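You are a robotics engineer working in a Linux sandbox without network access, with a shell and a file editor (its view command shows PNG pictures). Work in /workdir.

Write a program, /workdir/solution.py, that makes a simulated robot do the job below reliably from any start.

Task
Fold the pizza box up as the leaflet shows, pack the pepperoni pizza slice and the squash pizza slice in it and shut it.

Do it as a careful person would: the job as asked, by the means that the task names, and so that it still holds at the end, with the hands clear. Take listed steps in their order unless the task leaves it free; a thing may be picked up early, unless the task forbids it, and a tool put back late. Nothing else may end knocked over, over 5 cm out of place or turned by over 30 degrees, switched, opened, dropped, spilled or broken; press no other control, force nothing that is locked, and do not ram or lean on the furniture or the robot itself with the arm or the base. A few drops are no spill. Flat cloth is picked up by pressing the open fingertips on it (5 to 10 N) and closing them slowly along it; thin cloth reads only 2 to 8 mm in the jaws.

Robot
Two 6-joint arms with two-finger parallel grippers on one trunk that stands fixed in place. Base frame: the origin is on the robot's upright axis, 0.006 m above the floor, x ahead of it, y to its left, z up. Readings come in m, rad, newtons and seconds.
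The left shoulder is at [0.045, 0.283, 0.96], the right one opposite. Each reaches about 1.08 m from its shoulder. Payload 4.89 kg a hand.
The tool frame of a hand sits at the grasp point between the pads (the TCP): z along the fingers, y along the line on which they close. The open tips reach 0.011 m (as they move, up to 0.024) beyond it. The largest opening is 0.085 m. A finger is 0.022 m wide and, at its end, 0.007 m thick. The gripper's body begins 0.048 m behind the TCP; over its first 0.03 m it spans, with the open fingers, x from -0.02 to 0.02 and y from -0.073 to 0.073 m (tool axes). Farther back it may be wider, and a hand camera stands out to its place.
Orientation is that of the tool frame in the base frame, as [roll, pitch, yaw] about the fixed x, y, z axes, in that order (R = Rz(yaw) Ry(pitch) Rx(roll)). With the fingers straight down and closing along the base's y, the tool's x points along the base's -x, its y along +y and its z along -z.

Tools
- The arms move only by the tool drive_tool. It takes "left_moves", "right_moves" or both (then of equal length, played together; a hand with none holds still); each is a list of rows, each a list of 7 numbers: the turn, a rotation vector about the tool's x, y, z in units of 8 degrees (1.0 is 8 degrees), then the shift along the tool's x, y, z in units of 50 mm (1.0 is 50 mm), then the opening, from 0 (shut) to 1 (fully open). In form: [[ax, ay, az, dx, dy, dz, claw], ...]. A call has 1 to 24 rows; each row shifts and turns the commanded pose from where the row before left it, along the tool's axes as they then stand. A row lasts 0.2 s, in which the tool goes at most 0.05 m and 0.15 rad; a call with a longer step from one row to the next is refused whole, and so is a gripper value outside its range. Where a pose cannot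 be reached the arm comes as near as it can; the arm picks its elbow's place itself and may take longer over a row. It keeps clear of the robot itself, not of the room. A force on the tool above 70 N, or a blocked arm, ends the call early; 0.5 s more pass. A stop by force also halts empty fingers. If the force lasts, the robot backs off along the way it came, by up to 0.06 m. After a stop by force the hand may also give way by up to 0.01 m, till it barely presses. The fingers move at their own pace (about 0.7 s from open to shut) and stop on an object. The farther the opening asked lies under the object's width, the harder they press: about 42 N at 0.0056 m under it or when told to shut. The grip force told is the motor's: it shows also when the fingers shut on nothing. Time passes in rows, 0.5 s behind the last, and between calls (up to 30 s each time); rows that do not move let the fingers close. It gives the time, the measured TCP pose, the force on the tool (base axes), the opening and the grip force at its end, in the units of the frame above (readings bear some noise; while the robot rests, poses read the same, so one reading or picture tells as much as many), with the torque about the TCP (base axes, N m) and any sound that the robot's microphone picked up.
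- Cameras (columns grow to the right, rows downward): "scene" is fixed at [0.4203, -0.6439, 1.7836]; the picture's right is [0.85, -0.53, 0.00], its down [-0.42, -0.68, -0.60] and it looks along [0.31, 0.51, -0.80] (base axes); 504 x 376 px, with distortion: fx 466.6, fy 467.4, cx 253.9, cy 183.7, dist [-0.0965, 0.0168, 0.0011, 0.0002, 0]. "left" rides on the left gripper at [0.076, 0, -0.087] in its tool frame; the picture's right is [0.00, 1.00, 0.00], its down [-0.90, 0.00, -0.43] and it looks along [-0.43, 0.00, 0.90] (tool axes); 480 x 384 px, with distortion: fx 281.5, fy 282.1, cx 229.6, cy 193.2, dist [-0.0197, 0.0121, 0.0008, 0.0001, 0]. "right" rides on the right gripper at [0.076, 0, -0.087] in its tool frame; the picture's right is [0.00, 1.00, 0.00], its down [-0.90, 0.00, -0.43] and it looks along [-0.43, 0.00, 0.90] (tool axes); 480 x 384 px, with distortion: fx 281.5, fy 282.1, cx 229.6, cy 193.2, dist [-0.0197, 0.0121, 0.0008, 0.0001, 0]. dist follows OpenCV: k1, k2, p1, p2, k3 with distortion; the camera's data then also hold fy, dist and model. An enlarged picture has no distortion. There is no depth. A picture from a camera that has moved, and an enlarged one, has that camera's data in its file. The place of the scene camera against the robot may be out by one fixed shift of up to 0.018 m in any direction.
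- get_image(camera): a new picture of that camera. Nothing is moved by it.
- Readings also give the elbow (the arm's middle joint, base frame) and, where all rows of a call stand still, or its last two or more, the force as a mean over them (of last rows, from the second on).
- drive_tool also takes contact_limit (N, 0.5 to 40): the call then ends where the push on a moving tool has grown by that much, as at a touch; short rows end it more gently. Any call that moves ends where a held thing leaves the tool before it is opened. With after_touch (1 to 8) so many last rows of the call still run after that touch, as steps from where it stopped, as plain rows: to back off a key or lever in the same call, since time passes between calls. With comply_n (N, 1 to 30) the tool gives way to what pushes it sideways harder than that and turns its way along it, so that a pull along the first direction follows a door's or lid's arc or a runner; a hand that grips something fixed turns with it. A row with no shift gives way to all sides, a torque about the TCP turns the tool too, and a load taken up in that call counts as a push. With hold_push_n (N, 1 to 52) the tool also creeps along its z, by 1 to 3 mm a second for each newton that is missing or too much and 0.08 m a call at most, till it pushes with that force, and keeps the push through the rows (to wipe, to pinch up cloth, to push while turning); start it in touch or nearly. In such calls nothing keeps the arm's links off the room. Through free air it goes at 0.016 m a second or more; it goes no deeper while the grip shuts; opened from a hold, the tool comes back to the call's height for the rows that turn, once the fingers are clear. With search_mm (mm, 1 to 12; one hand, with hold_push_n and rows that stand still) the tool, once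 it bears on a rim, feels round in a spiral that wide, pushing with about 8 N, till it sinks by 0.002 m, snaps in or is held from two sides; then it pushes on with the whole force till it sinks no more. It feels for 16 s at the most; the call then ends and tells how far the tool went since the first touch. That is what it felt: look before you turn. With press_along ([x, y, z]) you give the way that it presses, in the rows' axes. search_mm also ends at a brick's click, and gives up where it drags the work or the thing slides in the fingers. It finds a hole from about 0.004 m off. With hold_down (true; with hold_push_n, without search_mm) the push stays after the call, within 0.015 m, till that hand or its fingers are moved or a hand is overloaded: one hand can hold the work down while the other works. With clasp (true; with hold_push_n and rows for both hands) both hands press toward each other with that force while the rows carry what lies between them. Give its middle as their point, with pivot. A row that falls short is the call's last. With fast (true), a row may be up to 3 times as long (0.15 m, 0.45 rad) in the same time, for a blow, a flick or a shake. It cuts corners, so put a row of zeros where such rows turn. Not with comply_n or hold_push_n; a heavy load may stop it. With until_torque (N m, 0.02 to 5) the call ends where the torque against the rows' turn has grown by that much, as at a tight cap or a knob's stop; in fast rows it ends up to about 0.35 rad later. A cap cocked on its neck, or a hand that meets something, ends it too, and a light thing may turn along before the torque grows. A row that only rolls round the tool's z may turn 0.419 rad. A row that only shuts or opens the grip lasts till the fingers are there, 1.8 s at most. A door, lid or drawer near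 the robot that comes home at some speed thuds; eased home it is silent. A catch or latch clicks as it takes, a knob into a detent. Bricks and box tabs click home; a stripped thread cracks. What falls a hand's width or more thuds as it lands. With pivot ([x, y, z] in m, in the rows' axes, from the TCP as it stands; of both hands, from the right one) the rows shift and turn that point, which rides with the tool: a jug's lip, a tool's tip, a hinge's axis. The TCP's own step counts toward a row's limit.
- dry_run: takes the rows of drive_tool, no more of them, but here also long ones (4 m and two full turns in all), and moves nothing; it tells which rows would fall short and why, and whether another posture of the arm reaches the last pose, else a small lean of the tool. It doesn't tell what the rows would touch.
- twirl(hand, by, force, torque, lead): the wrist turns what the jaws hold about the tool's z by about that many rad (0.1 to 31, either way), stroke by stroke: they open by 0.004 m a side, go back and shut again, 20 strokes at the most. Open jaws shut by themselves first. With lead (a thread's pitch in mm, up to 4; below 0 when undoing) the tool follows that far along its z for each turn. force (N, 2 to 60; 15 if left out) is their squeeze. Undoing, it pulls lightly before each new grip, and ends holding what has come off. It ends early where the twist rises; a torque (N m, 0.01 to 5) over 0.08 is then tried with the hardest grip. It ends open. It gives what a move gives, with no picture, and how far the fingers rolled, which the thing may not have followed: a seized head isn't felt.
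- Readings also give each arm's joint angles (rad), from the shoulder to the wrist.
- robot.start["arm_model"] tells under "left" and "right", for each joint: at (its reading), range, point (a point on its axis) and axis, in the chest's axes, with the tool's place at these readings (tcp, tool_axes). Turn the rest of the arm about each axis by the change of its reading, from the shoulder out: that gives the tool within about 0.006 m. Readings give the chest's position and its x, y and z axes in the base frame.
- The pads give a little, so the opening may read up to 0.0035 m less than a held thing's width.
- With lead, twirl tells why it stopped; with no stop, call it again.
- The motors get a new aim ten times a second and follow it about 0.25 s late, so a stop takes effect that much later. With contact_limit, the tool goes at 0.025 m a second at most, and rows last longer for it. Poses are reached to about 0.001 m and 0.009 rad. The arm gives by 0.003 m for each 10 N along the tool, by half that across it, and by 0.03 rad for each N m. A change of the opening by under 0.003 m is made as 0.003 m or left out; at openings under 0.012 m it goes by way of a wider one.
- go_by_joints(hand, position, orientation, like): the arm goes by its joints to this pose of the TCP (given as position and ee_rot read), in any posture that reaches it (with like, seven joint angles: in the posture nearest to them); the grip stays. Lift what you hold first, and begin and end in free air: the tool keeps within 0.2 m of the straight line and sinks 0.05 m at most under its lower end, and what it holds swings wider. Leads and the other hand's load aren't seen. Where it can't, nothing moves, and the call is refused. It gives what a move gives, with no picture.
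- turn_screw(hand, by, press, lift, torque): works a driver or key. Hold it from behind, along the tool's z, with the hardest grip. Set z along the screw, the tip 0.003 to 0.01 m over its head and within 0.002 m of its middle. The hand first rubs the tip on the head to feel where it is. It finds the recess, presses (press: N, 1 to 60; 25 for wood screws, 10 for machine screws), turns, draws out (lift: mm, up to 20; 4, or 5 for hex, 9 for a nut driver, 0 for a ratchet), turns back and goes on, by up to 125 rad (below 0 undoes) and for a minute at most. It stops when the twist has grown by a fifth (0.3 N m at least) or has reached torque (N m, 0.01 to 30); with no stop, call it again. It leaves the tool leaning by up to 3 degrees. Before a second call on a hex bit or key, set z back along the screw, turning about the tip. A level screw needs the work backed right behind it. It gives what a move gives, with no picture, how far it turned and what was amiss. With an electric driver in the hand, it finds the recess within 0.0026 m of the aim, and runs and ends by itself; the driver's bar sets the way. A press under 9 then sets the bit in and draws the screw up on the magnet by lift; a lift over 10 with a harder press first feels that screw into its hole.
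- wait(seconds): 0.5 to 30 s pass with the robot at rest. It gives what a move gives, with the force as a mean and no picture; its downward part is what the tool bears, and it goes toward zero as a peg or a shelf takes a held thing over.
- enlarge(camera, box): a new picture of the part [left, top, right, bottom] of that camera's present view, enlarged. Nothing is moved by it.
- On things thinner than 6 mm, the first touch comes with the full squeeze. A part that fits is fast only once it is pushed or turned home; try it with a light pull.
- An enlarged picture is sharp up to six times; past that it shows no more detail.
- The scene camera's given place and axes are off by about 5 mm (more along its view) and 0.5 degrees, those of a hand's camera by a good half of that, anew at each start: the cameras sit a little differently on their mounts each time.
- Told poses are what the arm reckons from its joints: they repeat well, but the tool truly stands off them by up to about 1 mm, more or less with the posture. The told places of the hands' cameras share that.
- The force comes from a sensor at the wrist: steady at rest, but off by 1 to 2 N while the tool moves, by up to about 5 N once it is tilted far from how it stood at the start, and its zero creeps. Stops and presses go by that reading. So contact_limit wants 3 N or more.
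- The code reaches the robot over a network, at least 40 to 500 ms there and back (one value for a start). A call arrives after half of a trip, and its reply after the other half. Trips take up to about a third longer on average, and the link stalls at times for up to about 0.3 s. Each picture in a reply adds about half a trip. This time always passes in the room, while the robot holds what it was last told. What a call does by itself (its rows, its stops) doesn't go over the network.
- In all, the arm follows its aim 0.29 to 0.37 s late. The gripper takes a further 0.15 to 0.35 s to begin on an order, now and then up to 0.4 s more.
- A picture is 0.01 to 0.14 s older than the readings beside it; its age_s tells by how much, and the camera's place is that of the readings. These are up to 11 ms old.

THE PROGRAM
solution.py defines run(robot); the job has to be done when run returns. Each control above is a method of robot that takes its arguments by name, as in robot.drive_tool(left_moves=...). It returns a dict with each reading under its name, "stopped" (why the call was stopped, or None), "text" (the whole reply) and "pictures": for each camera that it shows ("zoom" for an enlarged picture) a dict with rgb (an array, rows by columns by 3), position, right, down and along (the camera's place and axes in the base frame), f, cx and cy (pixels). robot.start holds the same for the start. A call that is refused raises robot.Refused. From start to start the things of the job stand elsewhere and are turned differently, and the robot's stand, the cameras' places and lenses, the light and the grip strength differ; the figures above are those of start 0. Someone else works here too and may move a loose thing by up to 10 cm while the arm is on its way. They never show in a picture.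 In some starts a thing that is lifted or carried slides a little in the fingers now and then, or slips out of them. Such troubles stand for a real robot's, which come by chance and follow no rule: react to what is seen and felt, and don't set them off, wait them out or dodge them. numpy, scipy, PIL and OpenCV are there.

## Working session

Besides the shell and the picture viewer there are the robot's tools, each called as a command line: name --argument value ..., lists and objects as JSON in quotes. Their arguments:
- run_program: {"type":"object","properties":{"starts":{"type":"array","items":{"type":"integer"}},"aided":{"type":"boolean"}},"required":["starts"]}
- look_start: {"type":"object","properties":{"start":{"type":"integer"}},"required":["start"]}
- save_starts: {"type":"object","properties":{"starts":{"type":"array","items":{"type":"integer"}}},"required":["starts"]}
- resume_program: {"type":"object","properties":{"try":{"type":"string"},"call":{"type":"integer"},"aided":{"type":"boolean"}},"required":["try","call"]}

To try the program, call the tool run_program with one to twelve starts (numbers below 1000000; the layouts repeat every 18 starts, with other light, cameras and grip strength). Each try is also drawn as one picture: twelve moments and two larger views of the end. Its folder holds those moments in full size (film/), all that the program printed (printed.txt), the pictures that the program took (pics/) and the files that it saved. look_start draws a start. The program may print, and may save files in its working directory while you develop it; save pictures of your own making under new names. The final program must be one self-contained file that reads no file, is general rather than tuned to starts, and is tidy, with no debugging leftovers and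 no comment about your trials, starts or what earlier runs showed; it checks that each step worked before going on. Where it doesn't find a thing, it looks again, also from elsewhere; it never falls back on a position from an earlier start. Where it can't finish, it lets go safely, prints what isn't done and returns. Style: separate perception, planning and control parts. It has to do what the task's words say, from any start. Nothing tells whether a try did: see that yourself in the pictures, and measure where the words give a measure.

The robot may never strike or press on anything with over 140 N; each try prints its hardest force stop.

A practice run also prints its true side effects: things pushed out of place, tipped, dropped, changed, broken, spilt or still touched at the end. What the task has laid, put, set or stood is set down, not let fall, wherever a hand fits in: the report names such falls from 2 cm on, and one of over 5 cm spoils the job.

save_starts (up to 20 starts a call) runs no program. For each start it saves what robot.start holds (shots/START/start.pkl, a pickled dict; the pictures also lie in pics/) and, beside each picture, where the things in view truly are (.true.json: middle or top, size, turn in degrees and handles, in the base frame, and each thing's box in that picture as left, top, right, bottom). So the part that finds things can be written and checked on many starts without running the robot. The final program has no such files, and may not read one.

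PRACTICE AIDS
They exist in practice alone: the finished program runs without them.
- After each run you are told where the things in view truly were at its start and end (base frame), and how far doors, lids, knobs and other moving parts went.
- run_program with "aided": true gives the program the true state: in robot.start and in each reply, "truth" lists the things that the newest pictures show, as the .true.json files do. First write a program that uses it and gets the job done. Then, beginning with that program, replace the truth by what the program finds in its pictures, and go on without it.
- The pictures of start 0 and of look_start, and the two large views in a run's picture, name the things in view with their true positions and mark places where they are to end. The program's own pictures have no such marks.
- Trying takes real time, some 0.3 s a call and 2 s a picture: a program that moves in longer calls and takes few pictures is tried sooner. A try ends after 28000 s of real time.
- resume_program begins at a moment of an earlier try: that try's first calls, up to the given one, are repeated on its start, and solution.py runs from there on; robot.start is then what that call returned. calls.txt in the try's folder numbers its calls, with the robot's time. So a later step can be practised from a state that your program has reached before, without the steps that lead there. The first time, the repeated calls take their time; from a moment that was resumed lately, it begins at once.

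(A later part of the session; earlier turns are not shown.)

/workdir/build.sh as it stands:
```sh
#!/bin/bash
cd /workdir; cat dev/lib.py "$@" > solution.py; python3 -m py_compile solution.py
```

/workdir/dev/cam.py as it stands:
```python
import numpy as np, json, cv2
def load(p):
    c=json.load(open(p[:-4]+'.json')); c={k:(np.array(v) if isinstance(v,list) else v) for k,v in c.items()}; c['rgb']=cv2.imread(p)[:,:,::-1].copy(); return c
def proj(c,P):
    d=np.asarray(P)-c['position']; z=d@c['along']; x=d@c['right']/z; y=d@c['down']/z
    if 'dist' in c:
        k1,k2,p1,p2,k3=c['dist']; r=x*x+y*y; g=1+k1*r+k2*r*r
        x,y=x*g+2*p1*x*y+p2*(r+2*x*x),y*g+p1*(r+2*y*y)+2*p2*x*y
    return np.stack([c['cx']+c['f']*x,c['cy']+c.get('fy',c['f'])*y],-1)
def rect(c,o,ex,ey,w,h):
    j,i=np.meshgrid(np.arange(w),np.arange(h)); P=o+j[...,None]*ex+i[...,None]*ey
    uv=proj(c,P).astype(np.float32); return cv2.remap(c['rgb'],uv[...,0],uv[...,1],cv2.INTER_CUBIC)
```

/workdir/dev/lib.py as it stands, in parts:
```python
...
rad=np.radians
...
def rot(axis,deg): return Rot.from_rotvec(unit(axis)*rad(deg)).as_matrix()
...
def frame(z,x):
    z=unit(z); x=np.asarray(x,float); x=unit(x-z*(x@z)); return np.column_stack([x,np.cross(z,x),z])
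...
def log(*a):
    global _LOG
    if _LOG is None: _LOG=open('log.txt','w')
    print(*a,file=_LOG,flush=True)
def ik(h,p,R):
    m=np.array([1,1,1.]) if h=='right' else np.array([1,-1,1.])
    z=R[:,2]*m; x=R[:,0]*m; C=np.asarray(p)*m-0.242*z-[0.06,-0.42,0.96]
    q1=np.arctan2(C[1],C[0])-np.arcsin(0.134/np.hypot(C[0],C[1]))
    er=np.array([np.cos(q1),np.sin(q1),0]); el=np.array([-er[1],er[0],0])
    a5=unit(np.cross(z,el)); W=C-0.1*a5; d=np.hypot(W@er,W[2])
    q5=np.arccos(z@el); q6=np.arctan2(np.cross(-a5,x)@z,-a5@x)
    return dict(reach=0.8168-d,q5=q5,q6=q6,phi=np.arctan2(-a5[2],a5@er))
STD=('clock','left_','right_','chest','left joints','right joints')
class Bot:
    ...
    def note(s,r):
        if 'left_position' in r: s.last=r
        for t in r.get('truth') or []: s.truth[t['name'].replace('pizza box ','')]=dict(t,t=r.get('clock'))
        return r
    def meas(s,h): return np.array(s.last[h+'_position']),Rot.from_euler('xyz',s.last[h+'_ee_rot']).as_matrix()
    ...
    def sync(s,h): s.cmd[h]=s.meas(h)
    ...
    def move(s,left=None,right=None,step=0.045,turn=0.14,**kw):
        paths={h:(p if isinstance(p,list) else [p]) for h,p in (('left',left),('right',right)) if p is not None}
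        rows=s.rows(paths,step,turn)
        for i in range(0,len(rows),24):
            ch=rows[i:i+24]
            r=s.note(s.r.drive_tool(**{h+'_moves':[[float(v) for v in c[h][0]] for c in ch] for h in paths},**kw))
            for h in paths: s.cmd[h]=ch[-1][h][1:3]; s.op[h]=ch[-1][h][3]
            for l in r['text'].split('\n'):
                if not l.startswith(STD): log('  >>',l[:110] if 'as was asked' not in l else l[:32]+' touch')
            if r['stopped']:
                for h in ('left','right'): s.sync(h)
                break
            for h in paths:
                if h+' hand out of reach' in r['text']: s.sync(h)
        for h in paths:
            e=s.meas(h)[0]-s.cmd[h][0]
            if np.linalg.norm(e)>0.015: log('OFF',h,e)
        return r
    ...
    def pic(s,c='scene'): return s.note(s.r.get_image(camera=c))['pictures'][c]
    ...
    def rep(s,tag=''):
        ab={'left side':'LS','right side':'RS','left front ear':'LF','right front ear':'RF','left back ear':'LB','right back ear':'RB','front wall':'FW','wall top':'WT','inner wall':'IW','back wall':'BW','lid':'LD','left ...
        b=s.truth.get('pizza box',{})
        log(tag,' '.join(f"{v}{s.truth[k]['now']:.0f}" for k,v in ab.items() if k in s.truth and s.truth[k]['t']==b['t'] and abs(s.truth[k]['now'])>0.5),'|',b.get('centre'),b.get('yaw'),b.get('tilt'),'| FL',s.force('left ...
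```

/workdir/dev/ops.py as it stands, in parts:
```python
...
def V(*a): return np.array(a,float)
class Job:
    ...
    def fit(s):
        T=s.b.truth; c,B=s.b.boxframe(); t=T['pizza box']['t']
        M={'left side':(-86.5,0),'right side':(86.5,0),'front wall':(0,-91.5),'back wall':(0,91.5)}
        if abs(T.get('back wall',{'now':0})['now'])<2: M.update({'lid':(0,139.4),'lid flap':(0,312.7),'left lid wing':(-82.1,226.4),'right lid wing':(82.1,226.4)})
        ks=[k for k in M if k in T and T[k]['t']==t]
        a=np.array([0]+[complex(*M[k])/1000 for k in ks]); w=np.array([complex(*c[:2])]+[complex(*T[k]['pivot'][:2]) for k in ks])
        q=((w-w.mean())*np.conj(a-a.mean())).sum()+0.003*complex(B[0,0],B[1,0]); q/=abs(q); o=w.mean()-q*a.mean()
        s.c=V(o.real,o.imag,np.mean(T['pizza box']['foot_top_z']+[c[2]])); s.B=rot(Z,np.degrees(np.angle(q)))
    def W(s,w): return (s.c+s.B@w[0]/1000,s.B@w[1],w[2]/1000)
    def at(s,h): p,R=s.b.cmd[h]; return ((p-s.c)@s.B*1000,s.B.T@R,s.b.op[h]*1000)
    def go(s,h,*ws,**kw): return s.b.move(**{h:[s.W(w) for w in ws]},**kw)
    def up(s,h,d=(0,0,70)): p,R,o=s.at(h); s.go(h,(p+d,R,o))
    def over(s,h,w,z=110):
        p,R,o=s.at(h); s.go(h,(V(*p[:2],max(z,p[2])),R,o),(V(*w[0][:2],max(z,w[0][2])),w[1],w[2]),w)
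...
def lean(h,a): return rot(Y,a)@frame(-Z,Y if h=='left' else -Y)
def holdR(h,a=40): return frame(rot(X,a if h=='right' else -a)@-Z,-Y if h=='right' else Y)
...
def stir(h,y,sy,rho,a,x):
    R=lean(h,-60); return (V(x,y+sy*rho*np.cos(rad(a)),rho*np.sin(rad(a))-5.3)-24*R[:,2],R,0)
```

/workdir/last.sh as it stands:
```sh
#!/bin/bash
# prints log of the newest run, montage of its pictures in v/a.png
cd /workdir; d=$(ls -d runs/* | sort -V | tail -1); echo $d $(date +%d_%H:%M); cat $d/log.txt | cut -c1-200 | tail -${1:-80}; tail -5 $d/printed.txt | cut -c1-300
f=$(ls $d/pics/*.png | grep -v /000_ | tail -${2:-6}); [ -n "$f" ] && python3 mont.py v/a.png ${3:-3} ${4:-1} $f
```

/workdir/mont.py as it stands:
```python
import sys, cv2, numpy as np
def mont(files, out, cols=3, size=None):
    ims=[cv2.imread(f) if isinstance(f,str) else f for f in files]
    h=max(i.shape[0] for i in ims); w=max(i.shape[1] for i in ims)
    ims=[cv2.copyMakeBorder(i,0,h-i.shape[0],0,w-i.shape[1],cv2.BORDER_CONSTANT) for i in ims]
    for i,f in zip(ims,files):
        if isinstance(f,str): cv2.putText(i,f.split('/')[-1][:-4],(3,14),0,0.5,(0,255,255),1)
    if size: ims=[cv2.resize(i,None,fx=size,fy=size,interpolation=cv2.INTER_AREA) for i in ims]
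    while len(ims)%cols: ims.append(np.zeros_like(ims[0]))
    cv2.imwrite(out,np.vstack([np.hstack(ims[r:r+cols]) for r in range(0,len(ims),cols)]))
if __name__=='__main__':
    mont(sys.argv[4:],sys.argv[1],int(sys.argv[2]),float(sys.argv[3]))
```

resume_program --try "013_start8" --call 63 --aided true

```text
start 8: the program ran to its end; ended at 184 s after 35 calls; force stops 0; side effects: pizza box is still touched; picture: runs/014_start8/film.png
truly, at the start (base frame, m): pizza box middle [0.808, -0.02, 0.736], turned -6.0 degrees; pepperoni pizza slice middle [0.927, -0.413, 0.754], turned 24.0 degrees; pizza box inside top [0.808, -0.019, 0.737], turned -6.0 degrees; squash pizza slice middle [0.893, -0.319, 0.754], turned 17.0 degrees; pizza box left back ear middle [0.712, 0.107, 0.736], turned to 0.0 degrees (shut 90.0, open 0.0); pizza box left side middle [0.698, -0.008, 0.736], turned to 0.0 degrees (shut 90.0, open 0.0); pizza box left lid wing middle [0.734, 0.219, 0.736], turned to 0.0 degrees (shut 90.0, open 0.0); pizza box left front ear middle [0.685, -0.125, 0.736], turned to -0.0 degrees (shut 90.0, open 0.0); pizza box back wall middle [0.821, 0.095, 0.736], turned to -0.0 degrees (shut 90.0, open 0.0); pizza box lid middle [0.834, 0.204, 0.736], turned to 0.0 degrees (shut 90.0, open 0.0); pizza box front wall middle [0.795, -0.135, 0.736], turned to -0.0 degrees (shut 90.0, open 0.0); pizza box inner wall middle [0.789, -0.189, 0.736], turned to 0.0 degrees (shut 90.0, open 0.0); pizza box wall top middle [0.792, -0.163, 0.736], turned to -0.0 degrees (shut 90.0, open 0.0)
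truly, at the end (base frame, m): pizza box middle [0.663, -0.067, 0.736], turned 2.0 degrees; pepperoni pizza slice middle [0.927, -0.413, 0.754], turned 24.0 degrees; pizza box inside top [0.663, -0.065, 0.737], turned 2.0 degrees; squash pizza slice middle [0.893, -0.319, 0.754], turned 17.0 degrees; pizza box front wall middle [0.667, -0.175, 0.753], turned to 44.1 degrees (shut 90.0, open 0.0); pizza box left front ear middle [0.597, -0.165, 0.768], turned to 74.2 degrees (shut 90.0, open 0.0); pizza box right front ear middle [0.731, -0.161, 0.766], turned to 74.6 degrees (shut 90.0, open 0.0); pizza box wall top middle [0.667, -0.195, 0.772], turned to 1.3 degrees (shut 90.0, open 0.0); pizza box inner wall middle [0.668, -0.214, 0.791], turned to 1.4 degrees (shut 90.0, open 0.0); pizza box right side middle [0.756, -0.064, 0.759], turned to 75.2 degrees (shut 90.0, open 0.0); pizza box left side middle [0.568, -0.069, 0.759], turned to 69.3 degrees (shut 90.0, open 0.0); pizza box right back ear middle [0.727, 0.024, 0.766], turned to 88.9 degrees (shut 90.0, open 0.0); pizza box back wall middle [0.66, 0.049, 0.736], turned to 0.0 degrees (shut 90.0, open 0.0); pizza box lid middle [0.657, 0.16, 0.736], turned to -0.0 degrees (shut 90.0, open 0.0); pizza box left lid wing middle [0.556, 0.16, 0.736], turned to 0.0 degrees (shut 90.0, open 0.0); pizza box right lid wing middle [0.757, 0.166, 0.736], turned to 1.3 degrees (shut 90.0, open 0.0)
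truly, parts that move: pizza box left back ear turns from 90 (shut) to 0 (open) degrees: 0 at the start, -4.7 to 166.1 on the way, 88.2 at the end; pizza box left side turns from 90 (shut) to 0 (open) degrees: 0 at the start, 0 to 137.5 on the way, 69.3 at the end; pizza box left lid wing turns from 90 (shut) to 0 (open) degrees: 0 at the start, 0 to 0 on the way, 0 at the end; pizza box left front ear turns from 90 (shut) to 0 (open) degrees: -0 at the start, -4.7 to 144.8 on the way, 74.2 at the end; pizza box back wall turns from 90 (shut) to 0 (open) degrees: -0 at the start, -0 to -0 on the way, 0 at the end; pizza box lid turns from 90 (shut) to 0 (open) degrees: 0 at the start, 0 to 0 on the way, -0 at the end; pizza box front wall turns from 90 (shut) to 0 (open) degrees: -0 at the start, -0 to 89.8 on the way, 44.1 at the end; pizza box inner wall turns from 90 (shut) to 0 (open) degrees: 0 at the start, 0 to 6 on the way, 1.4 at the end
```

```bash
cd /workdir && ./last.sh 40 6 3 0.8
```

```text
runs/014_start8 03_22:31
press LS60 RS66 LF-1 RF-1 LB88 RB89 | [0.661, -0.018, 0.736] 2.0 0 | FL [ 3.   1.2 16.8] FR [ 0.5 -0.6  0.3]
ear LS60 RS77 LF-1 RF146 LB88 RB89 | [0.661, -0.018, 0.736] 2.0 0 | FL [ 2.8  1.  16.6] FR [-1.  -1.5  0.3]
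free LS60 RS72 LF-1 RF76 LB88 RB89 | [0.661, -0.018, 0.736] 2.0 0 | FL [ 3.1  1.4 16.5] FR [-0.2 -0.8 -1.2]
ear LS70 RS72 LF145 RF74 LB88 RB89 | [0.661, -0.018, 0.736] 2.0 0 | FL [ 2.1  1.4 18.6] FR [ 0.1 -1.5 -0.1]
free LS67 RS72 LF76 RF74 LB88 RB89 | [0.661, -0.018, 0.736] 2.0 0 | FL [ 2.5  1.7 18.6] FR [-0.3 -0.5 -0.6]
side in LS67 RS92 LF74 RF74 LB88 RB89 | [0.659, -0.018, 0.736] 1.0 0 | FL [-2.7  1.2 19.4] FR [ 9.7 -1.5  1.2]
side free LS67 RS80 LF74 RF74 LB88 RB89 | [0.658, -0.018, 0.736] 1.0 0 | FL [-3.9  0.1 19.6] FR [ 0.   0.2 -0.2]
side in LS92 RS80 LF74 RF74 LB88 RB89 | [0.662, -0.017, 0.736] 2.0 0 | FL [ 4.1  1.3 17.5] FR [-9.8 -2.7  2.3]
side free LS73 RS80 LF74 RF74 LB88 RB89 | [0.662, -0.017, 0.736] 2.0 0 | FL [ 3.8  1.  17.4] FR [-0.2 -0.2 -0.3]
press LS73 RS80 LF74 RF74 LB88 RB89 | [0.663, -0.067, 0.736] 2.0 0 | FL [ 3.2 -2.  18.3] FR [-0.3 -1.8  2.4]
iw -25 LS73 RS80 LF74 RF74 LB88 RB89 | [0.663, -0.067, 0.736] 2.0 0 | FL [ 4.1 -2.4 16.1] FR [-0.8 -2.5  1.8]
iw 30 LS73 RS80 LF74 RF74 LB88 RB89 FW16 WT7 IW6 | [0.663, -0.067, 0.736] 2.0 0 | FL [ 3.8 -2.2 16.2] FR [-2.8 -3.6  0.4]
iw 70 LS73 RS80 LF74 RF74 LB88 RB89 FW40 WT7 IW6 | [0.663, -0.067, 0.736] 2.0 0 | FL [ 3.7 -2.4 16.3] FR [-1.2 -5.2  1.3]
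iw 90 LS72 RS76 LF75 RF78 LB88 RB89 FW53 WT6 IW4 | [0.663, -0.067, 0.736] 2.0 0 | FL [ 2.   0.4 18.3] FR [-1.  -6.3  2.5]
iw 105 LS70 RS75 LF79 RF81 LB88 RB89 FW65 WT3 IW2 | [0.663, -0.067, 0.736] 2.0 0 | FL [ 2.1  0.4 18.4] FR [-2.  -5.8  1.8]
iw 120 LS69 RS75 LF84 RF86 LB88 RB89 FW77 WT1 IW1 | [0.663, -0.067, 0.736] 2.0 0 | FL [ 1.8  0.9 18.7] FR [-0.4 -5.7  3.8]
iw 135 LS69 RS75 LF90 RF90 LB88 RB89 FW90 WT1 IW1 | [0.663, -0.067, 0.736] 2.0 0 | FL [ 1.7  1.2 18.6] FR [-0.9 -6.8  3.3]
free LS69 RS75 LF74 RF75 LB88 RB89 FW44 WT1 IW1 | [0.663, -0.067, 0.736] 2.0 0 | FL [ 1.8  0.8 18.6] FR [-0.7 -2.3  1.8]
```

View /workdir/v/a.png

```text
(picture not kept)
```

```bash
cd /workdir && ls runs | tail -3 && cat runs/014_start8/calls.txt | tr '\n' ';' | cut -c1-1200
cat runs/014_start8/pics/119_right.json; tail -12 dev/ops.py
```

```text
012_start8
013_start8
014_start8
1 4.0 s drive_tool;2 5.1 s drive_tool;3 7.1 s drive_tool;4 10.2 s drive_tool;5 11.5 s drive_tool;6 11.8 s get_image;7 16.1 s drive_tool;8 17.2 s drive_tool;9 19.2 s drive_tool;10 23.8 s drive_tool;11 25.0 s drive_tool;12 26.5 s drive_tool;13 28.0 s drive_tool;14 29.6 s drive_tool;15 29.9 s get_image;16 32.2 s drive_tool;17 33.2 s drive_tool;18 33.6 s get_image;19 35.0 s drive_tool;20 39.2 s drive_tool;21 40.4 s drive_tool;22 42.3 s drive_tool;23 43.8 s drive_tool;24 45.0 s drive_tool;25 46.9 s drive_tool;26 48.1 s drive_tool;27 50.1 s drive_tool;28 51.4 s drive_tool;29 54.6 s drive_tool;30 55.7 s drive_tool;31 56.8 s drive_tool;32 58.0 s drive_tool;33 60.1 s drive_tool;34 60.4 s get_image;35 64.2 s drive_tool;36 66.4 s drive_tool;37 68.7 s drive_tool;38 69.8 s drive_tool;39 70.9 s drive_tool;40 72.0 s drive_tool;41 92.8 s wait;42 95.1 s drive_tool;43 95.3 s get_image;44 97.7 s drive_tool;45 99.8 s drive_tool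;46 101.9 s drive_tool;47 103.3 s drive_tool;48 104.6 s drive_tool;49 105.7 s drive_tool;50 106.8 s drive_tool;51 108.1 s drive_tool;52 108.5 s get_image;53 109.9 s drive_tool;54 112.6 s drive_tool;55 114.7 s drive_tool;56 116.0 s drive_tool;57 117.3 s drive_tool;58 118.5 s driv
{"position": [0.5054, -0.2529, 0.8148], "right": [-0.5, -0.0163, -0.8659], "down": [-0.3985, 0.8921, 0.2132], "along": [0.7689, 0.4516, -0.4525], "f": 281.5, "cx": 229.6, "cy": 193.2, "fy": 282.1, "dist": [-0.0197, 0.0121, 0.0008, 0.0001, 0], "model": "radial", "age_s": 0.049}def holdR(h,a=40): return frame(rot(X,a if h=='right' else -a)@-Z,-Y if h=='right' else Y)
def sweep(j,h,H,out,L,R,angs,tag,**kw):
    j.go(h,*[tipat(H,out,L,a,R,**kw) for a in angs],step=0.012); j.b.rep(tag)
def ear(j,h,sx,sy,amax):
    R=frame(-Z,sy*Y)
    def E(a,r=38):
        u=V(-sx*np.sin(rad(a)),sy*np.cos(rad(a)),0); n=V(sx*np.cos(rad(a)),sy*np.sin(rad(a)),0)
        return (V(sx*93,sy*88.2,22)+r*u+1.5*n-corner(R,-n),R,0)
    j.over(h,E(-40),z=90); j.go(h,*[E(a) for a in np.linspace(0,amax,9)],step=0.015); j.b.rep('ear')
    j.up(h,(0,0,50)); j.b.rep('free')
def stir(h,y,sy,rho,a,x):
    R=lean(h,-60); return (V(x,y+sy*rho*np.cos(rad(a)),rho*np.sin(rad(a))-5.3)-24*R[:,2],R,0)
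```

View /workdir/runs/014_start8/pics/121_right.png

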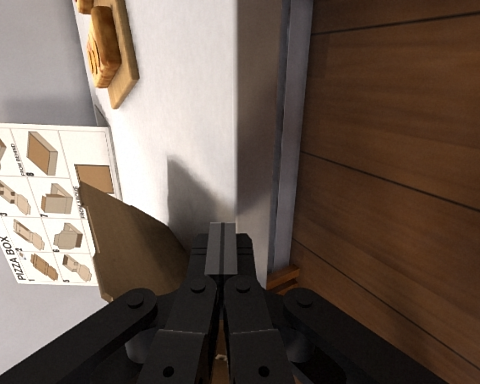

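```bash
cd /workdir && tail -36 runs/014_start8/calls.txt | sed 's/drive_tool//;s/ s / /' | tr '\n' ';'
cat > dev/e6.py <<'EOF'
def chain(A,B,C,r):
    d=lambda a: V(0,-np.cos(rad(a)),np.sin(rad(a)))
    return V(0,-91.5,0)+48.1*d(A)+7*d(A+B)+r*d(A+B+C)
def run(robot):
    j=Job(robot); b=j.b
    def G(A,be,op,x=-82): return (chain(A,be/2,be/2,32)+V(x,0,0),rot(X,-(A+be))@frame(X,Y),op)
    j.up('left',(0,150,150))
    j.over('right',G(0,0,40,-160),z=120); j.fit(); j.go('right',G(0,0,40)); b.pic('right'); j.go('right',G(0,0,0)); b.rep('grip')
    for aa in ((10,20,30),(50,70),(90,110),(130,),(150,),(160,)):
        j.go('right',*[G(0,a,0) for a in aa]); b.rep(f'be {aa[-1]}')
    b.pic('left')
    j.go('right',*[G(0,a,0) for a in (140,120,100,80)]); b.rep('back')
    j.go('right',G(0,80,25)); b.rep('open'); j.go('right',G(0,80,25,-150)); b.rep('out'); b.pic('left'); b.pic('scene')
    R=frame(-Z,-Y); j.go('right',(V(-150,-200,200),j.at('right')[1],0),(V(0,-100,250),R,0))
    RL=frame(rot(X,-64.5)@-Z,Y); j.go('left',(V(0,150,260),RL,85))
    for op in (0,40,85):
        j.go('right',(V(0,-100,250),R,op)); b.note(robot.enlarge(camera='left',box=[130,90,330,290])); log(b.meas('right'))
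EOF
./build.sh dev/ops.py dev/e6.py
```

```text
63 123.8 ;64 125.4 ;65 125.7 get_image;66 129.2 ;67 130.4 ;68 132.3 ;69 134.8 ;70 138.4 ;71 139.8 ;72 142.3 ;73 145.9 ;74 147.3 ;75 147.6 get_image;76 150.0 ;77 151.2 ;78 152.9 ;79 155.6 ;80 156.8 ;81 158.7 ;82 162.2 ;83 164.1 ;84 165.2 ;85 167.1 ;86 167.5 get_image;87 169.7 ;88 171.8 ;89 173.5 ;90 174.8 ;91 176.1 ;92 177.5 ;93 178.8 ;94 179.2 get_image;95 182.3 ;96 182.6 get_image;97 183.0 get_image;98 183.5 get_image;
```

resume_program --try "014_start8" --call 81 --aided true

```text
start 8: the program ran to its end; ended at 196 s after 26 calls; force stops 0; side effects: none; picture: runs/015_start8/film.png
truly, at the start (base frame, m): pizza box middle [0.808, -0.02, 0.736], turned -6.0 degrees; pepperoni pizza slice middle [0.927, -0.413, 0.754], turned 24.0 degrees; pizza box inside top [0.808, -0.019, 0.737], turned -6.0 degrees; squash pizza slice middle [0.893, -0.319, 0.754], turned 17.0 degrees; pizza box left back ear middle [0.712, 0.107, 0.736], turned to 0.0 degrees (shut 90.0, open 0.0); pizza box left side middle [0.698, -0.008, 0.736], turned to 0.0 degrees (shut 90.0, open 0.0); pizza box left lid wing middle [0.734, 0.219, 0.736], turned to 0.0 degrees (shut 90.0, open 0.0); pizza box left front ear middle [0.685, -0.125, 0.736], turned to -0.0 degrees (shut 90.0, open 0.0); pizza box back wall middle [0.821, 0.095, 0.736], turned to -0.0 degrees (shut 90.0, open 0.0); pizza box lid middle [0.834, 0.204, 0.736], turned to 0.0 degrees (shut 90.0, open 0.0); pizza box front wall middle [0.795, -0.135, 0.736], turned to -0.0 degrees (shut 90.0, open 0.0); pizza box inner wall middle [0.789, -0.189, 0.736], turned to 0.0 degrees (shut 90.0, open 0.0); pizza box wall top middle [0.792, -0.163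, 0.736], turned to -0.0 degrees (shut 90.0, open 0.0)
truly, at the end (base frame, m): pizza box middle [0.66, -0.014, 0.736], turned 2.0 degrees; pepperoni pizza slice middle [0.927, -0.413, 0.754], turned 24.0 degrees; pizza box inside top [0.66, -0.012, 0.737], turned 2.0 degrees; squash pizza slice middle [0.893, -0.319, 0.754], turned 17.0 degrees; pizza box left front ear middle [0.597, -0.112, 0.767], turned to 74.4 degrees (shut 90.0, open 0.0); pizza box right front ear middle [0.726, -0.107, 0.764], turned to 74.5 degrees (shut 90.0, open 0.0); pizza box left back ear middle [0.59, 0.073, 0.767], turned to 88.4 degrees (shut 90.0, open 0.0); pizza box right back ear middle [0.721, 0.077, 0.764], turned to 89.1 degrees (shut 90.0, open 0.0); pizza box front wall middle [0.664, -0.129, 0.736], turned to 0.0 degrees (shut 90.0, open 0.0); pizza box wall top middle [0.665, -0.157, 0.736], turned to 0.1 degrees (shut 90.0, open 0.0); pizza box back wall middle [0.656, 0.102, 0.736], turned to -0.0 degrees (shut 90.0, open 0.0); pizza box inner wall middle [0.666, -0.184, 0.736], turned to 0.1 degrees (shut 90.0, open 0.0); pizza box right side middle [0.751, -0.011, 0.76], turned to 80.3 degrees (shut 90.0, open 0.0); pizza box left side middle [0.567, -0.017, 0.759], turned to 72.9 degrees (shut 90.0, open 0.0); pizza box lid middle [0.653, 0.213, 0.736], turned to 0.0 degrees (shut 90.0, open 0.0); pizza box right lid wing middle [0.753, 0.219, 0.736], turned to 1.4 degrees (shut 90.0, open 0.0)
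truly, parts that move: pizza box left back ear turns from 90 (shut) to 0 (open) degrees: 0 at the start, 0 to 89.4 on the way, 88.4 at the end; pizza box left side turns from 90 (shut) to 0 (open) degrees: 0 at the start, 0 to 92.1 on the way, 72.9 at the end; pizza box left lid wing turns from 90 (shut) to 0 (open) degrees: 0 at the start, 0 to 0 on the way, 0 at the end; pizza box left front ear turns from 90 (shut) to 0 (open) degrees: -0 at the start, -0 to 78.2 on the way, 74.4 at the end; pizza box back wall turns from 90 (shut) to 0 (open) degrees: -0 at the start, -0 to -0 on the way, -0 at the end; pizza box lid turns from 90 (shut) to 0 (open) degrees: 0 at the start, 0 to 0 on the way, 0 at the end; pizza box front wall turns from 90 (shut) to 0 (open) degrees: -0 at the start, -0 to 0.1 on the way, 0 at the end; pizza box inner wall turns from 90 (shut) to 0 (open) degrees: 0 at the start, 0 to 0.1 on the way, 0.1 at the end
```

```bash
cd /workdir && ./last.sh 40 6 3 0.7 | grep -v array | grep -v '^ *\['
```

```text
runs/015_start8 03_22:39
  >> right hand out of reach, approached as far as the arm can: row 19 (row 19: joint 4 at its end (1 is at the sho
  >> right hand out of reach, approached as far as the arm can: row 1 (row 1: joint 4 at its end (1 is at the shoul
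  >> right hand out of reach, approached as far as the arm can: row 1 (row 1: joint 4 at its end (1 is at the shoul
  >> right hand out of reach, approached as far as the arm can: row 1 (row 1: joint 4 at its end (1 is at the shoul
grip LS73 RS80 LF74 LB88 RB89 RW1 | [0.66, -0.015, 0.736] 2.0 0 | FL [ 2.1 -0.3 -1.4] FR [ 0.  -2.9  2.5]
  >> right hand out of reach, approached as far as the arm can: row 1 (row 1: joint 4 at its end (1 is at the shoul
be 30 LS73 LF74 RF74 LB88 RB89 RW1 | [0.66, -0.015, 0.736] 2.0 0 | FL [ 2.1 -0.3 -1.4] FR [-0.1 -2.8  2.8]
  >> right hand out of reach, approached as far as the arm can: row 1 (row 1: joint 4 at its end (1 is at the shoul
be 70 LS73 LF74 RF74 LB88 RB89 RW1 | [0.66, -0.015, 0.736] 2.0 0 | FL [ 2.  -0.3 -1.4] FR [ 0.3 -2.1  2.8]
  >> right hand out of reach, approached as far as the arm can: row 2 (row 2: joint 4 at its end (1 is at the shoul
be 110 LS73 LF74 RF74 LB88 RB89 RW1 | [0.66, -0.015, 0.736] 2.0 0 | FL [ 1.9 -0.4 -1.3] FR [ 0.1 -2.7  2.6]
  >> right hand out of reach, approached as far as the arm can: row 9 (row 9: joint 4 at its end (1 is at the shoul
be 130 LS73 LF74 RF74 LB88 RB89 RW1 | [0.66, -0.015, 0.736] 2.0 0 | FL [ 1.8 -0.3 -1.2] FR [-0.9 -3.2  2.6]
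  >> right hand out of reach, approached as far as the arm can: row 3 (row 3: joint 4 at its end (1 is at the shoul
be 150 LS73 LF74 RF74 LB88 RB89 RW1 | [0.66, -0.015, 0.736] 2.0 0 | FL [ 1.7 -0.1 -1. ] FR [ 0.2 -3.4  3. ]
  >> right hand out of reach, approached as far as the arm can: row 2 (row 2: joint 4 at its end (1 is at the shoul
be 160 LS73 RS80 LF74 RF74 LB88 RB89 RW1 | [0.66, -0.015, 0.736] 2.0 0 | FL [ 1.6 -0.4 -1.2] FR [-0.1 -3.5  3.5]
  >> right hand out of reach, approached as far as the arm can: row 1 (row 1: joint 4 at its end (1 is at the shoul
back LS73 RS80 LF74 RF74 LB88 RB89 RW1 | [0.66, -0.015, 0.736] 2.0 0 | FL [ 1.8 -0.1 -1.1] FR [ 0.  -3.4  2.9]
  >> right hand out of reach, approached as far as the arm can: row 2 (row 2: joint 4 at its end (1 is at the shoul
open LS73 RS80 LF78 RF74 LB88 RB89 RW1 | [0.66, -0.014, 0.736] 2.0 0 | FL [ 1.7 -0.2 -1. ] FR [-0.6 -3.   3.2]
  >> right hand out of reach, approached as far as the arm can: row 1 (row 1: joint 4 at its end (1 is at the shoul
out LS73 RS80 LF77 RF74 LB88 RB89 RW1 | [0.66, -0.014, 0.736] 2.0 0 | FL [ 1.7 -0.1 -1.4] FR [-0.5 -2.9  3.2]
  >> right hand out of reach, approached as far as the arm can: row 1 (row 1: joint 4 at its end (1 is at the shoul
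```

View /workdir/v/a.png

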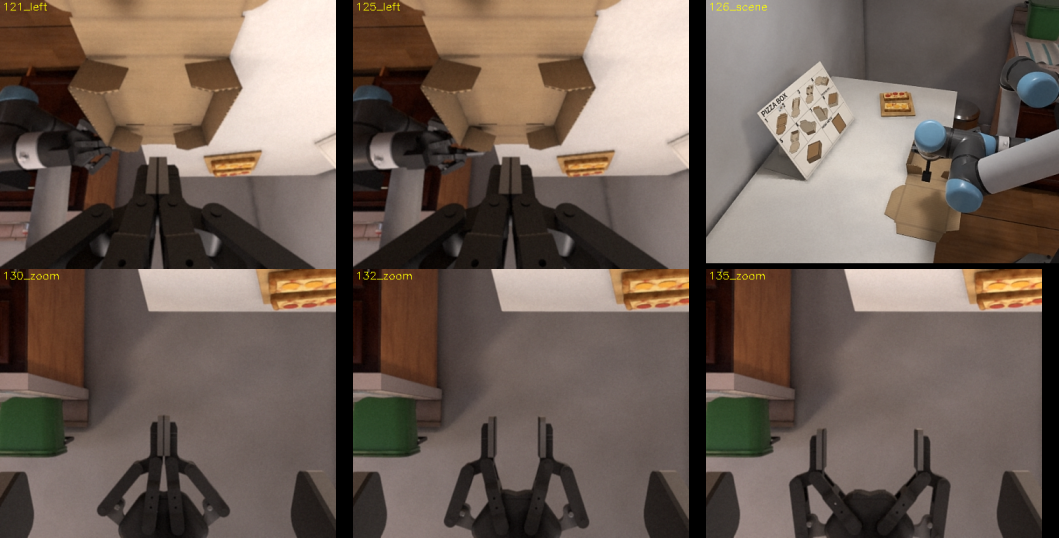

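```bash
cd /workdir && cat > /tmp/p.py <<'EOF'
import sys,pickle,re; sys.path[:0]=['dev','.']
from cam import *; from mont import mont
s=pickle.load(open('shots/8/start.pkl','rb'))
for h in('left','right'):
    m=s['arm_model'][h]; print(h, m if not isinstance(m,dict) else {k:v for k,v in m.items() if k!='joints'})
    for q in m.get('joints',[]): print('  ',q)
t=open('runs/015_start8/log.txt').read()
P=[eval(m.replace('\n',''),{'array':np.array}) for m in re.findall(r'\(array\(.*?\]\]\)\)',t,re.S)]
ims=[]
for (p,R),n in zip(P,(130,132,135)):
    c=load(f'runs/015_start8/pics/{n}_zoom.png'); k=0.00033333
    im=rect(c,p+0.04*R[:,2]-0.02*R[:,1]-0.011*R[:,0],k*R[:,1],-k*R[:,2],330,390)[:,:,::-1]; im=(255*(im/255.)**0.6).astype(np.uint8).copy()
    for i in range(0,400,30): cv2.line(im,(i,0),(i,400),(0,160,0) if i!=60 else (0,0,255),1); cv2.line(im,(0,i),(400,i),(0,160,0) if i!=120 else (0,0,255),1)
    ims.append(im)
mont(ims,'v/b.png',3)
EOF
python3 /tmp/p.py; grep -m1 "out of reach" runs/015_start8/log.txt
```

```text
left {'at': [0.35901, 0.24662, 0.0, 1.63328, 1.87955, 1.57062, 0.36041], 'range': [[-2.96706, 2.96706], [-1.65806, 1.95477], [0.0, 0.0], [0.03491, 2.86234], [-1.15192, 4.76475], [-2.96706, 2.96706], [-3.05433, 3.05433]], 'point': [[0.06, 0.42, 0.0], [0.0115, 0.2908, 0.0], [0.0115, 0.2908, 0.0], [0.1547, 0.377, 0.4121], [0.5043, 0.2458, 0.2929], [0.4597, 0.1269, 0.2929], [0.5533, 0.0917, 0.1929]], 'axis': [[0.0, 0.0, -1.0], [0.3514, 0.9362, 0.0], [0.0, 0.0, 0.0], [0.3514, 0.9362, 0.0], [-0.3514, -0.9362, 0.0], [0.9362, -0.3514, -0.0002], [0.0002, 0.0, 1.0]], 'slides': [False, False, False, False, False, False, False], 'tcp': [0.5532, 0.0917, 0.0508], 'tool_axes': [[-1.0, -0.0014, 0.0002], [-0.0014, 1.0, 0.0], [-0.0002, 0.0, -1.0]]}
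right {'at': [-0.26442, -0.04433, 0.0, 1.94761, 1.90538, 1.57062, -0.26058], 'range': [[-2.96706, 2.96706], [-1.65806, 1.95477], [0.0, 0.0], [0.03491, 2.86234], [-1.15192, 4.76475], [-2.96706, 2.96706], [-3.05433, 3.05433]], 'point': [[0.06, -0.42, 0.0], [0.0961, -0.2868, 0.0], [0.0961, -0.2868, 0.0], [0.0437, -0.4083, 0.4246], [0.4013, -0.5052, 0.2966], [0.4345, -0.3826, 0.2966], [0.5312, -0.4088, 0.1968]], 'axis': [[0.0, 0.0, 1.0], [0.2614, 0.9652, 0.0], [0.0, 0.0, 0.0], [0.2614, 0.9652, 0.0], [-0.2614, -0.9652, 0.0], [-0.9652, 0.2614, -0.002], [0.0019, -0.0003, -1.0]], 'slides': [False, False, False, False, False, False, False], 'tcp': [0.5315, -0.4088, 0.0548], 'tool_axes': [[-1.0, 0.0039, -0.0019], [0.0039, 1.0, -0.0003], [0.0019, -0.0003, -1.0]]}
  >> right hand out of reach, approached as far as the arm can: row 19 (row 19: joint 4 at its end (1 is at the sho
```

View /workdir/v/b.png

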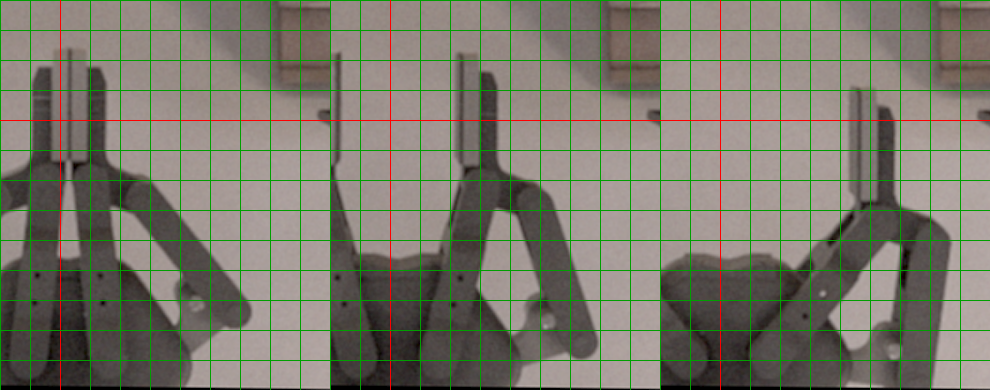

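```bash
cd /workdir
python3 - <<'EOF'
import re
s=open('dev/lib.py').read()
s=s.replace("""    return dict(reach=0.8168-d,q5=q5,q6=q6,phi=np.arctan2(-a5[2],a5@er))""","""    dd=min(d,0.8168); q3=np.pi-np.arccos((.425**2+.392**2-dd*dd)/(2*.425*.392)); q2=np.arctan2(W@er,W[2])-np.arccos((.425**2+dd*dd-.392**2)/(2*.425*dd))
    return dict(reach=0.8168-d,q1=q1,q2=q2,q3=q3,q4=q2+q3+np.arctan2(a5[2],a5@er),q5=q5,q6=q6)""")
s=s.replace("""                if h+' hand out of reach' in r['text']: s.sync(h)""","""                if h+' hand out of reach' in r['text']: s.sync(h); raise RuntimeError('out of reach')""")
open('dev/lib.py','w').write(s)
EOF
cat > /tmp/k.py <<'EOF'
exec(open('dev/lib.py').read()); exec(open('dev/ops.py').read())
f=lambda d:' '.join(f'{k}={v:.2f}' for k,v in d.items())
for e in (.55,.6,.71):
  for h,y in (('right',-.2),('right',-.1),('left',0),('left',.23),('left',.36),('left',.45)):
    print(e,h,y,[f"{ik(h,V(e-.12,y,.73),lean(h,-a))['q4']:.2f}" for a in (45,50,55,60,65)], f(ik(h,V(e-.12,y,.73),lean(h,-60))))
for e in (.55,.71):
  for h in ('left','right'):
    for a in (44,90,160): print(e,h,a,f(ik(h,V(e+.05,-.13,.78),rot(X,-a)@frame(Y,-X))))
EOF
python3 /tmp/k.py
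```

```text
0.55 right -0.2 ['4.33', '4.49', '4.62', '4.75', '4.86'] reach=0.55 q1=0.43 q2=1.26 q3=2.48 q4=4.75 q5=1.94 q6=-1.35
0.55 right -0.1 ['3.96', '4.09', '4.22', '4.34', '4.46'] reach=0.49 q1=0.72 q2=1.11 q3=2.31 q4=4.34 q5=2.18 q6=-1.16
0.55 left 0 ['3.63', '3.75', '3.87', '3.98', '4.10'] reach=0.41 q1=0.90 q2=1.05 q3=2.11 q4=3.98 q5=2.32 q6=-1.01
0.55 left 0.23 ['4.45', '4.61', '4.75', '4.88', '4.98'] reach=0.57 q1=0.30 q2=1.32 q3=2.52 q4=4.88 q5=1.83 q6=-1.42
0.55 left 0.36 ['4.89', '5.08', '5.23', '5.35', '5.45'] reach=0.62 q1=-0.54 q2=1.72 q3=2.66 q4=5.35 q5=1.11 q6=-1.86
0.55 left 0.45 ['4.85', '5.03', '5.16', '5.25', '-0.99'] reach=0.65 q1=-1.15 q2=1.90 q3=2.74 q4=5.25 q5=0.66 q6=-2.41
0.6 right -0.2 ['4.20', '4.35', '4.49', '4.62', '4.74'] reach=0.52 q1=0.35 q2=1.19 q3=2.41 q4=4.62 q5=1.87 q6=-1.39
0.6 right -0.1 ['3.90', '4.04', '4.17', '4.29', '4.41'] reach=0.46 q1=0.63 q2=1.10 q3=2.24 q4=4.29 q5=2.11 q6=-1.22
0.6 left 0 ['3.62', '3.74', '3.86', '3.98', '4.09'] reach=0.39 q1=0.82 q2=1.06 q3=2.04 q4=3.98 q5=2.25 q6=-1.08
0.6 left 0.23 ['4.28', '4.44', '4.59', '4.72', '4.83'] reach=0.54 q1=0.24 q2=1.23 q3=2.45 q4=4.72 q5=1.78 q6=-1.45
0.6 left 0.36 ['4.55', '4.73', '4.89', '5.03', '5.15'] reach=0.59 q1=-0.38 q2=1.44 q3=2.58 q4=5.03 q5=1.24 q6=-1.77
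0.6 left 0.45 ['4.50', '4.68', '4.84', '4.98', '5.09'] reach=0.61 q1=-0.82 q2=1.48 q3=2.63 q4=4.98 q5=0.88 q6=-2.07
0.71 right -0.2 ['3.93', '4.08', '4.21', '4.34', '4.46'] reach=0.45 q1=0.25 q2=1.10 q3=2.21 q4=4.34 q5=1.79 q6=-1.44
0.71 right -0.1 ['3.74', '3.87', '4.00', '4.13', '4.25'] reach=0.39 q1=0.48 q2=1.08 q3=2.05 q4=4.13 q5=1.99 q6=-1.31
0.71 left 0 ['3.52', '3.65', '3.77', '3.89', '4.01'] reach=0.33 q1=0.66 q2=1.09 q3=1.86 q4=3.89 q5=2.13 q6=-1.20
0.71 left 0.23 ['3.98', '4.13', '4.27', '4.40', '4.52'] reach=0.46 q1=0.17 q2=1.11 q3=2.24 q4=4.40 q5=1.72 q6=-1.49
0.71 left 0.36 ['4.10', '4.26', '4.41', '4.55', '4.68'] reach=0.50 q1=-0.24 q2=1.16 q3=2.36 q4=4.55 q5=1.36 q6=-1.69
0.71 left 0.45 ['4.07', '4.23', '4.38', '4.53', '4.66'] reach=0.51 q1=-0.52 q2=1.16 q3=2.38 q4=4.53 q5=1.12 q6=-1.85
0.55 left 44 reach=0.00 q1=0.78 q2=1.43 q3=0.18 q4=0.97 q5=2.11 q6=0.96
0.55 left 90 reach=0.15 q1=0.62 q2=0.88 q3=1.25 q4=2.13 q5=1.57 q6=0.62
0.55 left 160 reach=0.25 q1=0.32 q2=1.10 q3=1.62 q4=3.44 q5=0.47 q6=0.78
0.55 right 44 reach=0.38 q1=-0.03 q2=0.64 q3=2.02 q4=2.63 q5=0.77 q6=-0.05
0.55 right 90 reach=0.31 q1=0.27 q2=0.59 q3=1.82 q4=2.41 q5=1.57 q6=0.27
0.55 right 160 reach=0.14 q1=0.58 q2=1.03 q3=1.17 q4=1.22 q5=2.47 q6=1.09
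0.71 left 44 reach=-0.10 q1=0.67 q2=1.50 q3=0.04 q4=0.98 q5=2.17 q6=0.85
0.71 left 90 reach=0.03 q1=0.51 q2=1.21 q3=0.58 q4=1.80 q5=1.57 q6=0.51
0.71 left 160 reach=0.12 q1=0.26 q2=1.26 q3=1.11 q4=2.99 q5=0.43 q6=0.66
0.71 right 44 reach=0.22 q1=-0.03 q2=0.87 q3=1.50 q4=2.35 q5=0.77 q6=-0.04
0.71 right 90 reach=0.17 q1=0.21 q2=0.85 q3=1.31 q4=2.16 q5=1.57 q6=0.21
0.71 right 160 reach=0.02 q1=0.48 q2=1.39 q3=0.43 q4=0.91 q5=2.55 q6=0.99
```

```bash
cd /workdir && cat >> dev/ops.py <<'EOF'
def chain(A,B,C,r):
    d=lambda a: V(0,-np.cos(rad(a)),np.sin(rad(a)))
    return V(0,-91.5,0)+48.1*d(A)+7*d(A+B)+r*d(A+B+C)
def G(A,be,op,r=24): return (chain(A,be/2,be/2,r+24),rot(X,-(A+be))@frame(Y,-X),op)
EOF
cat > dev/e6.py <<'EOF'
def run(robot):
    j=Job(robot); b=j.b
    j.up('right',(-50,0,0)); j.go('left',(V(0,20,100),holdR('left'),0),(V(0,250,330),holdR('left',10),85))
    j.over('right',G(44,2,40,70),z=140); j.fit(); j.go('right',G(44,2,40)); b.pic('right'); j.go('right',G(44,2,0)); b.rep('grip')
    for aa in (((40,15),(35,30)),((28,50),(20,70)),((12,90),(5,110)),((0,130),),((0,145),),((0,155),)):
        j.go('right',*[G(*a,0) for a in aa]); b.rep(f'be {aa[-1]}')
    b.pic('left'); b.pic('right')
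    j.go('right',*[G(*a,0) for a in ((5,135),(15,115),(25,95),(35,78))]); b.rep('back')
    j.go('right',G(35,78,25)); b.rep('open'); j.go('right',G(35,78,25,70)); b.rep('out'); b.pic('left'); b.pic('right'); b.pic('scene')
EOF
./build.sh dev/ops.py dev/e6.py
```

```text
(no output)
```

resume_program --try "014_start8" --call 97 --aided true

```text
start 8: the program ran to its end; ended at 213 s after 20 calls; force stops 0; side effects: none; picture: runs/016_start8/film.png
truly, at the start (base frame, m): pizza box middle [0.808, -0.02, 0.736], turned -6.0 degrees; pepperoni pizza slice middle [0.927, -0.413, 0.754], turned 24.0 degrees; pizza box inside top [0.808, -0.019, 0.737], turned -6.0 degrees; squash pizza slice middle [0.893, -0.319, 0.754], turned 17.0 degrees; pizza box left back ear middle [0.712, 0.107, 0.736], turned to 0.0 degrees (shut 90.0, open 0.0); pizza box left side middle [0.698, -0.008, 0.736], turned to 0.0 degrees (shut 90.0, open 0.0); pizza box left lid wing middle [0.734, 0.219, 0.736], turned to 0.0 degrees (shut 90.0, open 0.0); pizza box left front ear middle [0.685, -0.125, 0.736], turned to -0.0 degrees (shut 90.0, open 0.0); pizza box back wall middle [0.821, 0.095, 0.736], turned to -0.0 degrees (shut 90.0, open 0.0); pizza box lid middle [0.834, 0.204, 0.736], turned to 0.0 degrees (shut 90.0, open 0.0); pizza box front wall middle [0.795, -0.135, 0.736], turned to -0.0 degrees (shut 90.0, open 0.0); pizza box inner wall middle [0.789, -0.189, 0.736], turned to 0.0 degrees (shut 90.0, open 0.0); pizza box wall top middle [0.792, -0.163, 0.736], turned to -0.0 degrees (shut 90.0, open 0.0)
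truly, at the end (base frame, m): pizza box middle [0.662, -0.06, 0.736], turned 2.0 degrees; pepperoni pizza slice middle [0.927, -0.413, 0.754], turned 24.0 degrees; pizza box inside top [0.662, -0.058, 0.737], turned 2.0 degrees; squash pizza slice middle [0.893, -0.319, 0.754], turned 17.0 degrees; pizza box inner wall middle [0.667, -0.193, 0.786], turned to 75.1 degrees (shut 90.0, open 0.0); pizza box wall top middle [0.667, -0.196, 0.761], turned to 1.4 degrees (shut 90.0, open 0.0); pizza box front wall middle [0.666, -0.173, 0.748], turned to 29.7 degrees (shut 90.0, open 0.0); pizza box right front ear middle [0.731, -0.154, 0.766], turned to 74.4 degrees (shut 90.0, open 0.0); pizza box left front ear middle [0.597, -0.159, 0.768], turned to 74.1 degrees (shut 90.0, open 0.0); pizza box right side middle [0.755, -0.057, 0.759], turned to 75.2 degrees (shut 90.0, open 0.0); pizza box left side middle [0.567, -0.063, 0.759], turned to 69.3 degrees (shut 90.0, open 0.0); pizza box right back ear middle [0.726, 0.031, 0.766], turned to 88.7 degrees (shut 90.0, open 0.0); pizza box left back ear middle [0.589, 0.027, 0.768], turned to 88.1 degrees (shut 90.0, open 0.0); pizza box back wall middle [0.658, 0.056, 0.736], turned to -0.0 degrees (shut 90.0, open 0.0); pizza box lid middle [0.654, 0.166, 0.736], turned to 0.0 degrees (shut 90.0, open 0.0); pizza box lid flap middle [0.65, 0.272, 0.736], turned to 0.0 degrees (shut 90.0, open 0.0)
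truly, parts that move: pizza box left back ear turns from 90 (shut) to 0 (open) degrees: 0 at the start, 0 to 88.4 on the way, 88.1 at the end; pizza box left side turns from 90 (shut) to 0 (open) degrees: 0 at the start, 0 to 73.3 on the way, 69.3 at the end; pizza box left lid wing turns from 90 (shut) to 0 (open) degrees: 0 at the start, 0 to 0 on the way, 0 at the end; pizza box left front ear turns from 90 (shut) to 0 (open) degrees: -0 at the start, -0 to 89.6 on the way, 74.1 at the end; pizza box back wall turns from 90 (shut) to 0 (open) degrees: -0 at the start, -0.1 to 0.8 on the way, -0 at the end; pizza box lid turns from 90 (shut) to 0 (open) degrees: 0 at the start, 0 to 0.4 on the way, 0 at the end; pizza box front wall turns from 90 (shut) to 0 (open) degrees: -0 at the start, -0 to 89.8 on the way, 29.7 at the end; pizza box inner wall turns from 90 (shut) to 0 (open) degrees: 0 at the start, 0 to 138.1 on the way, 75.1 at the end
```

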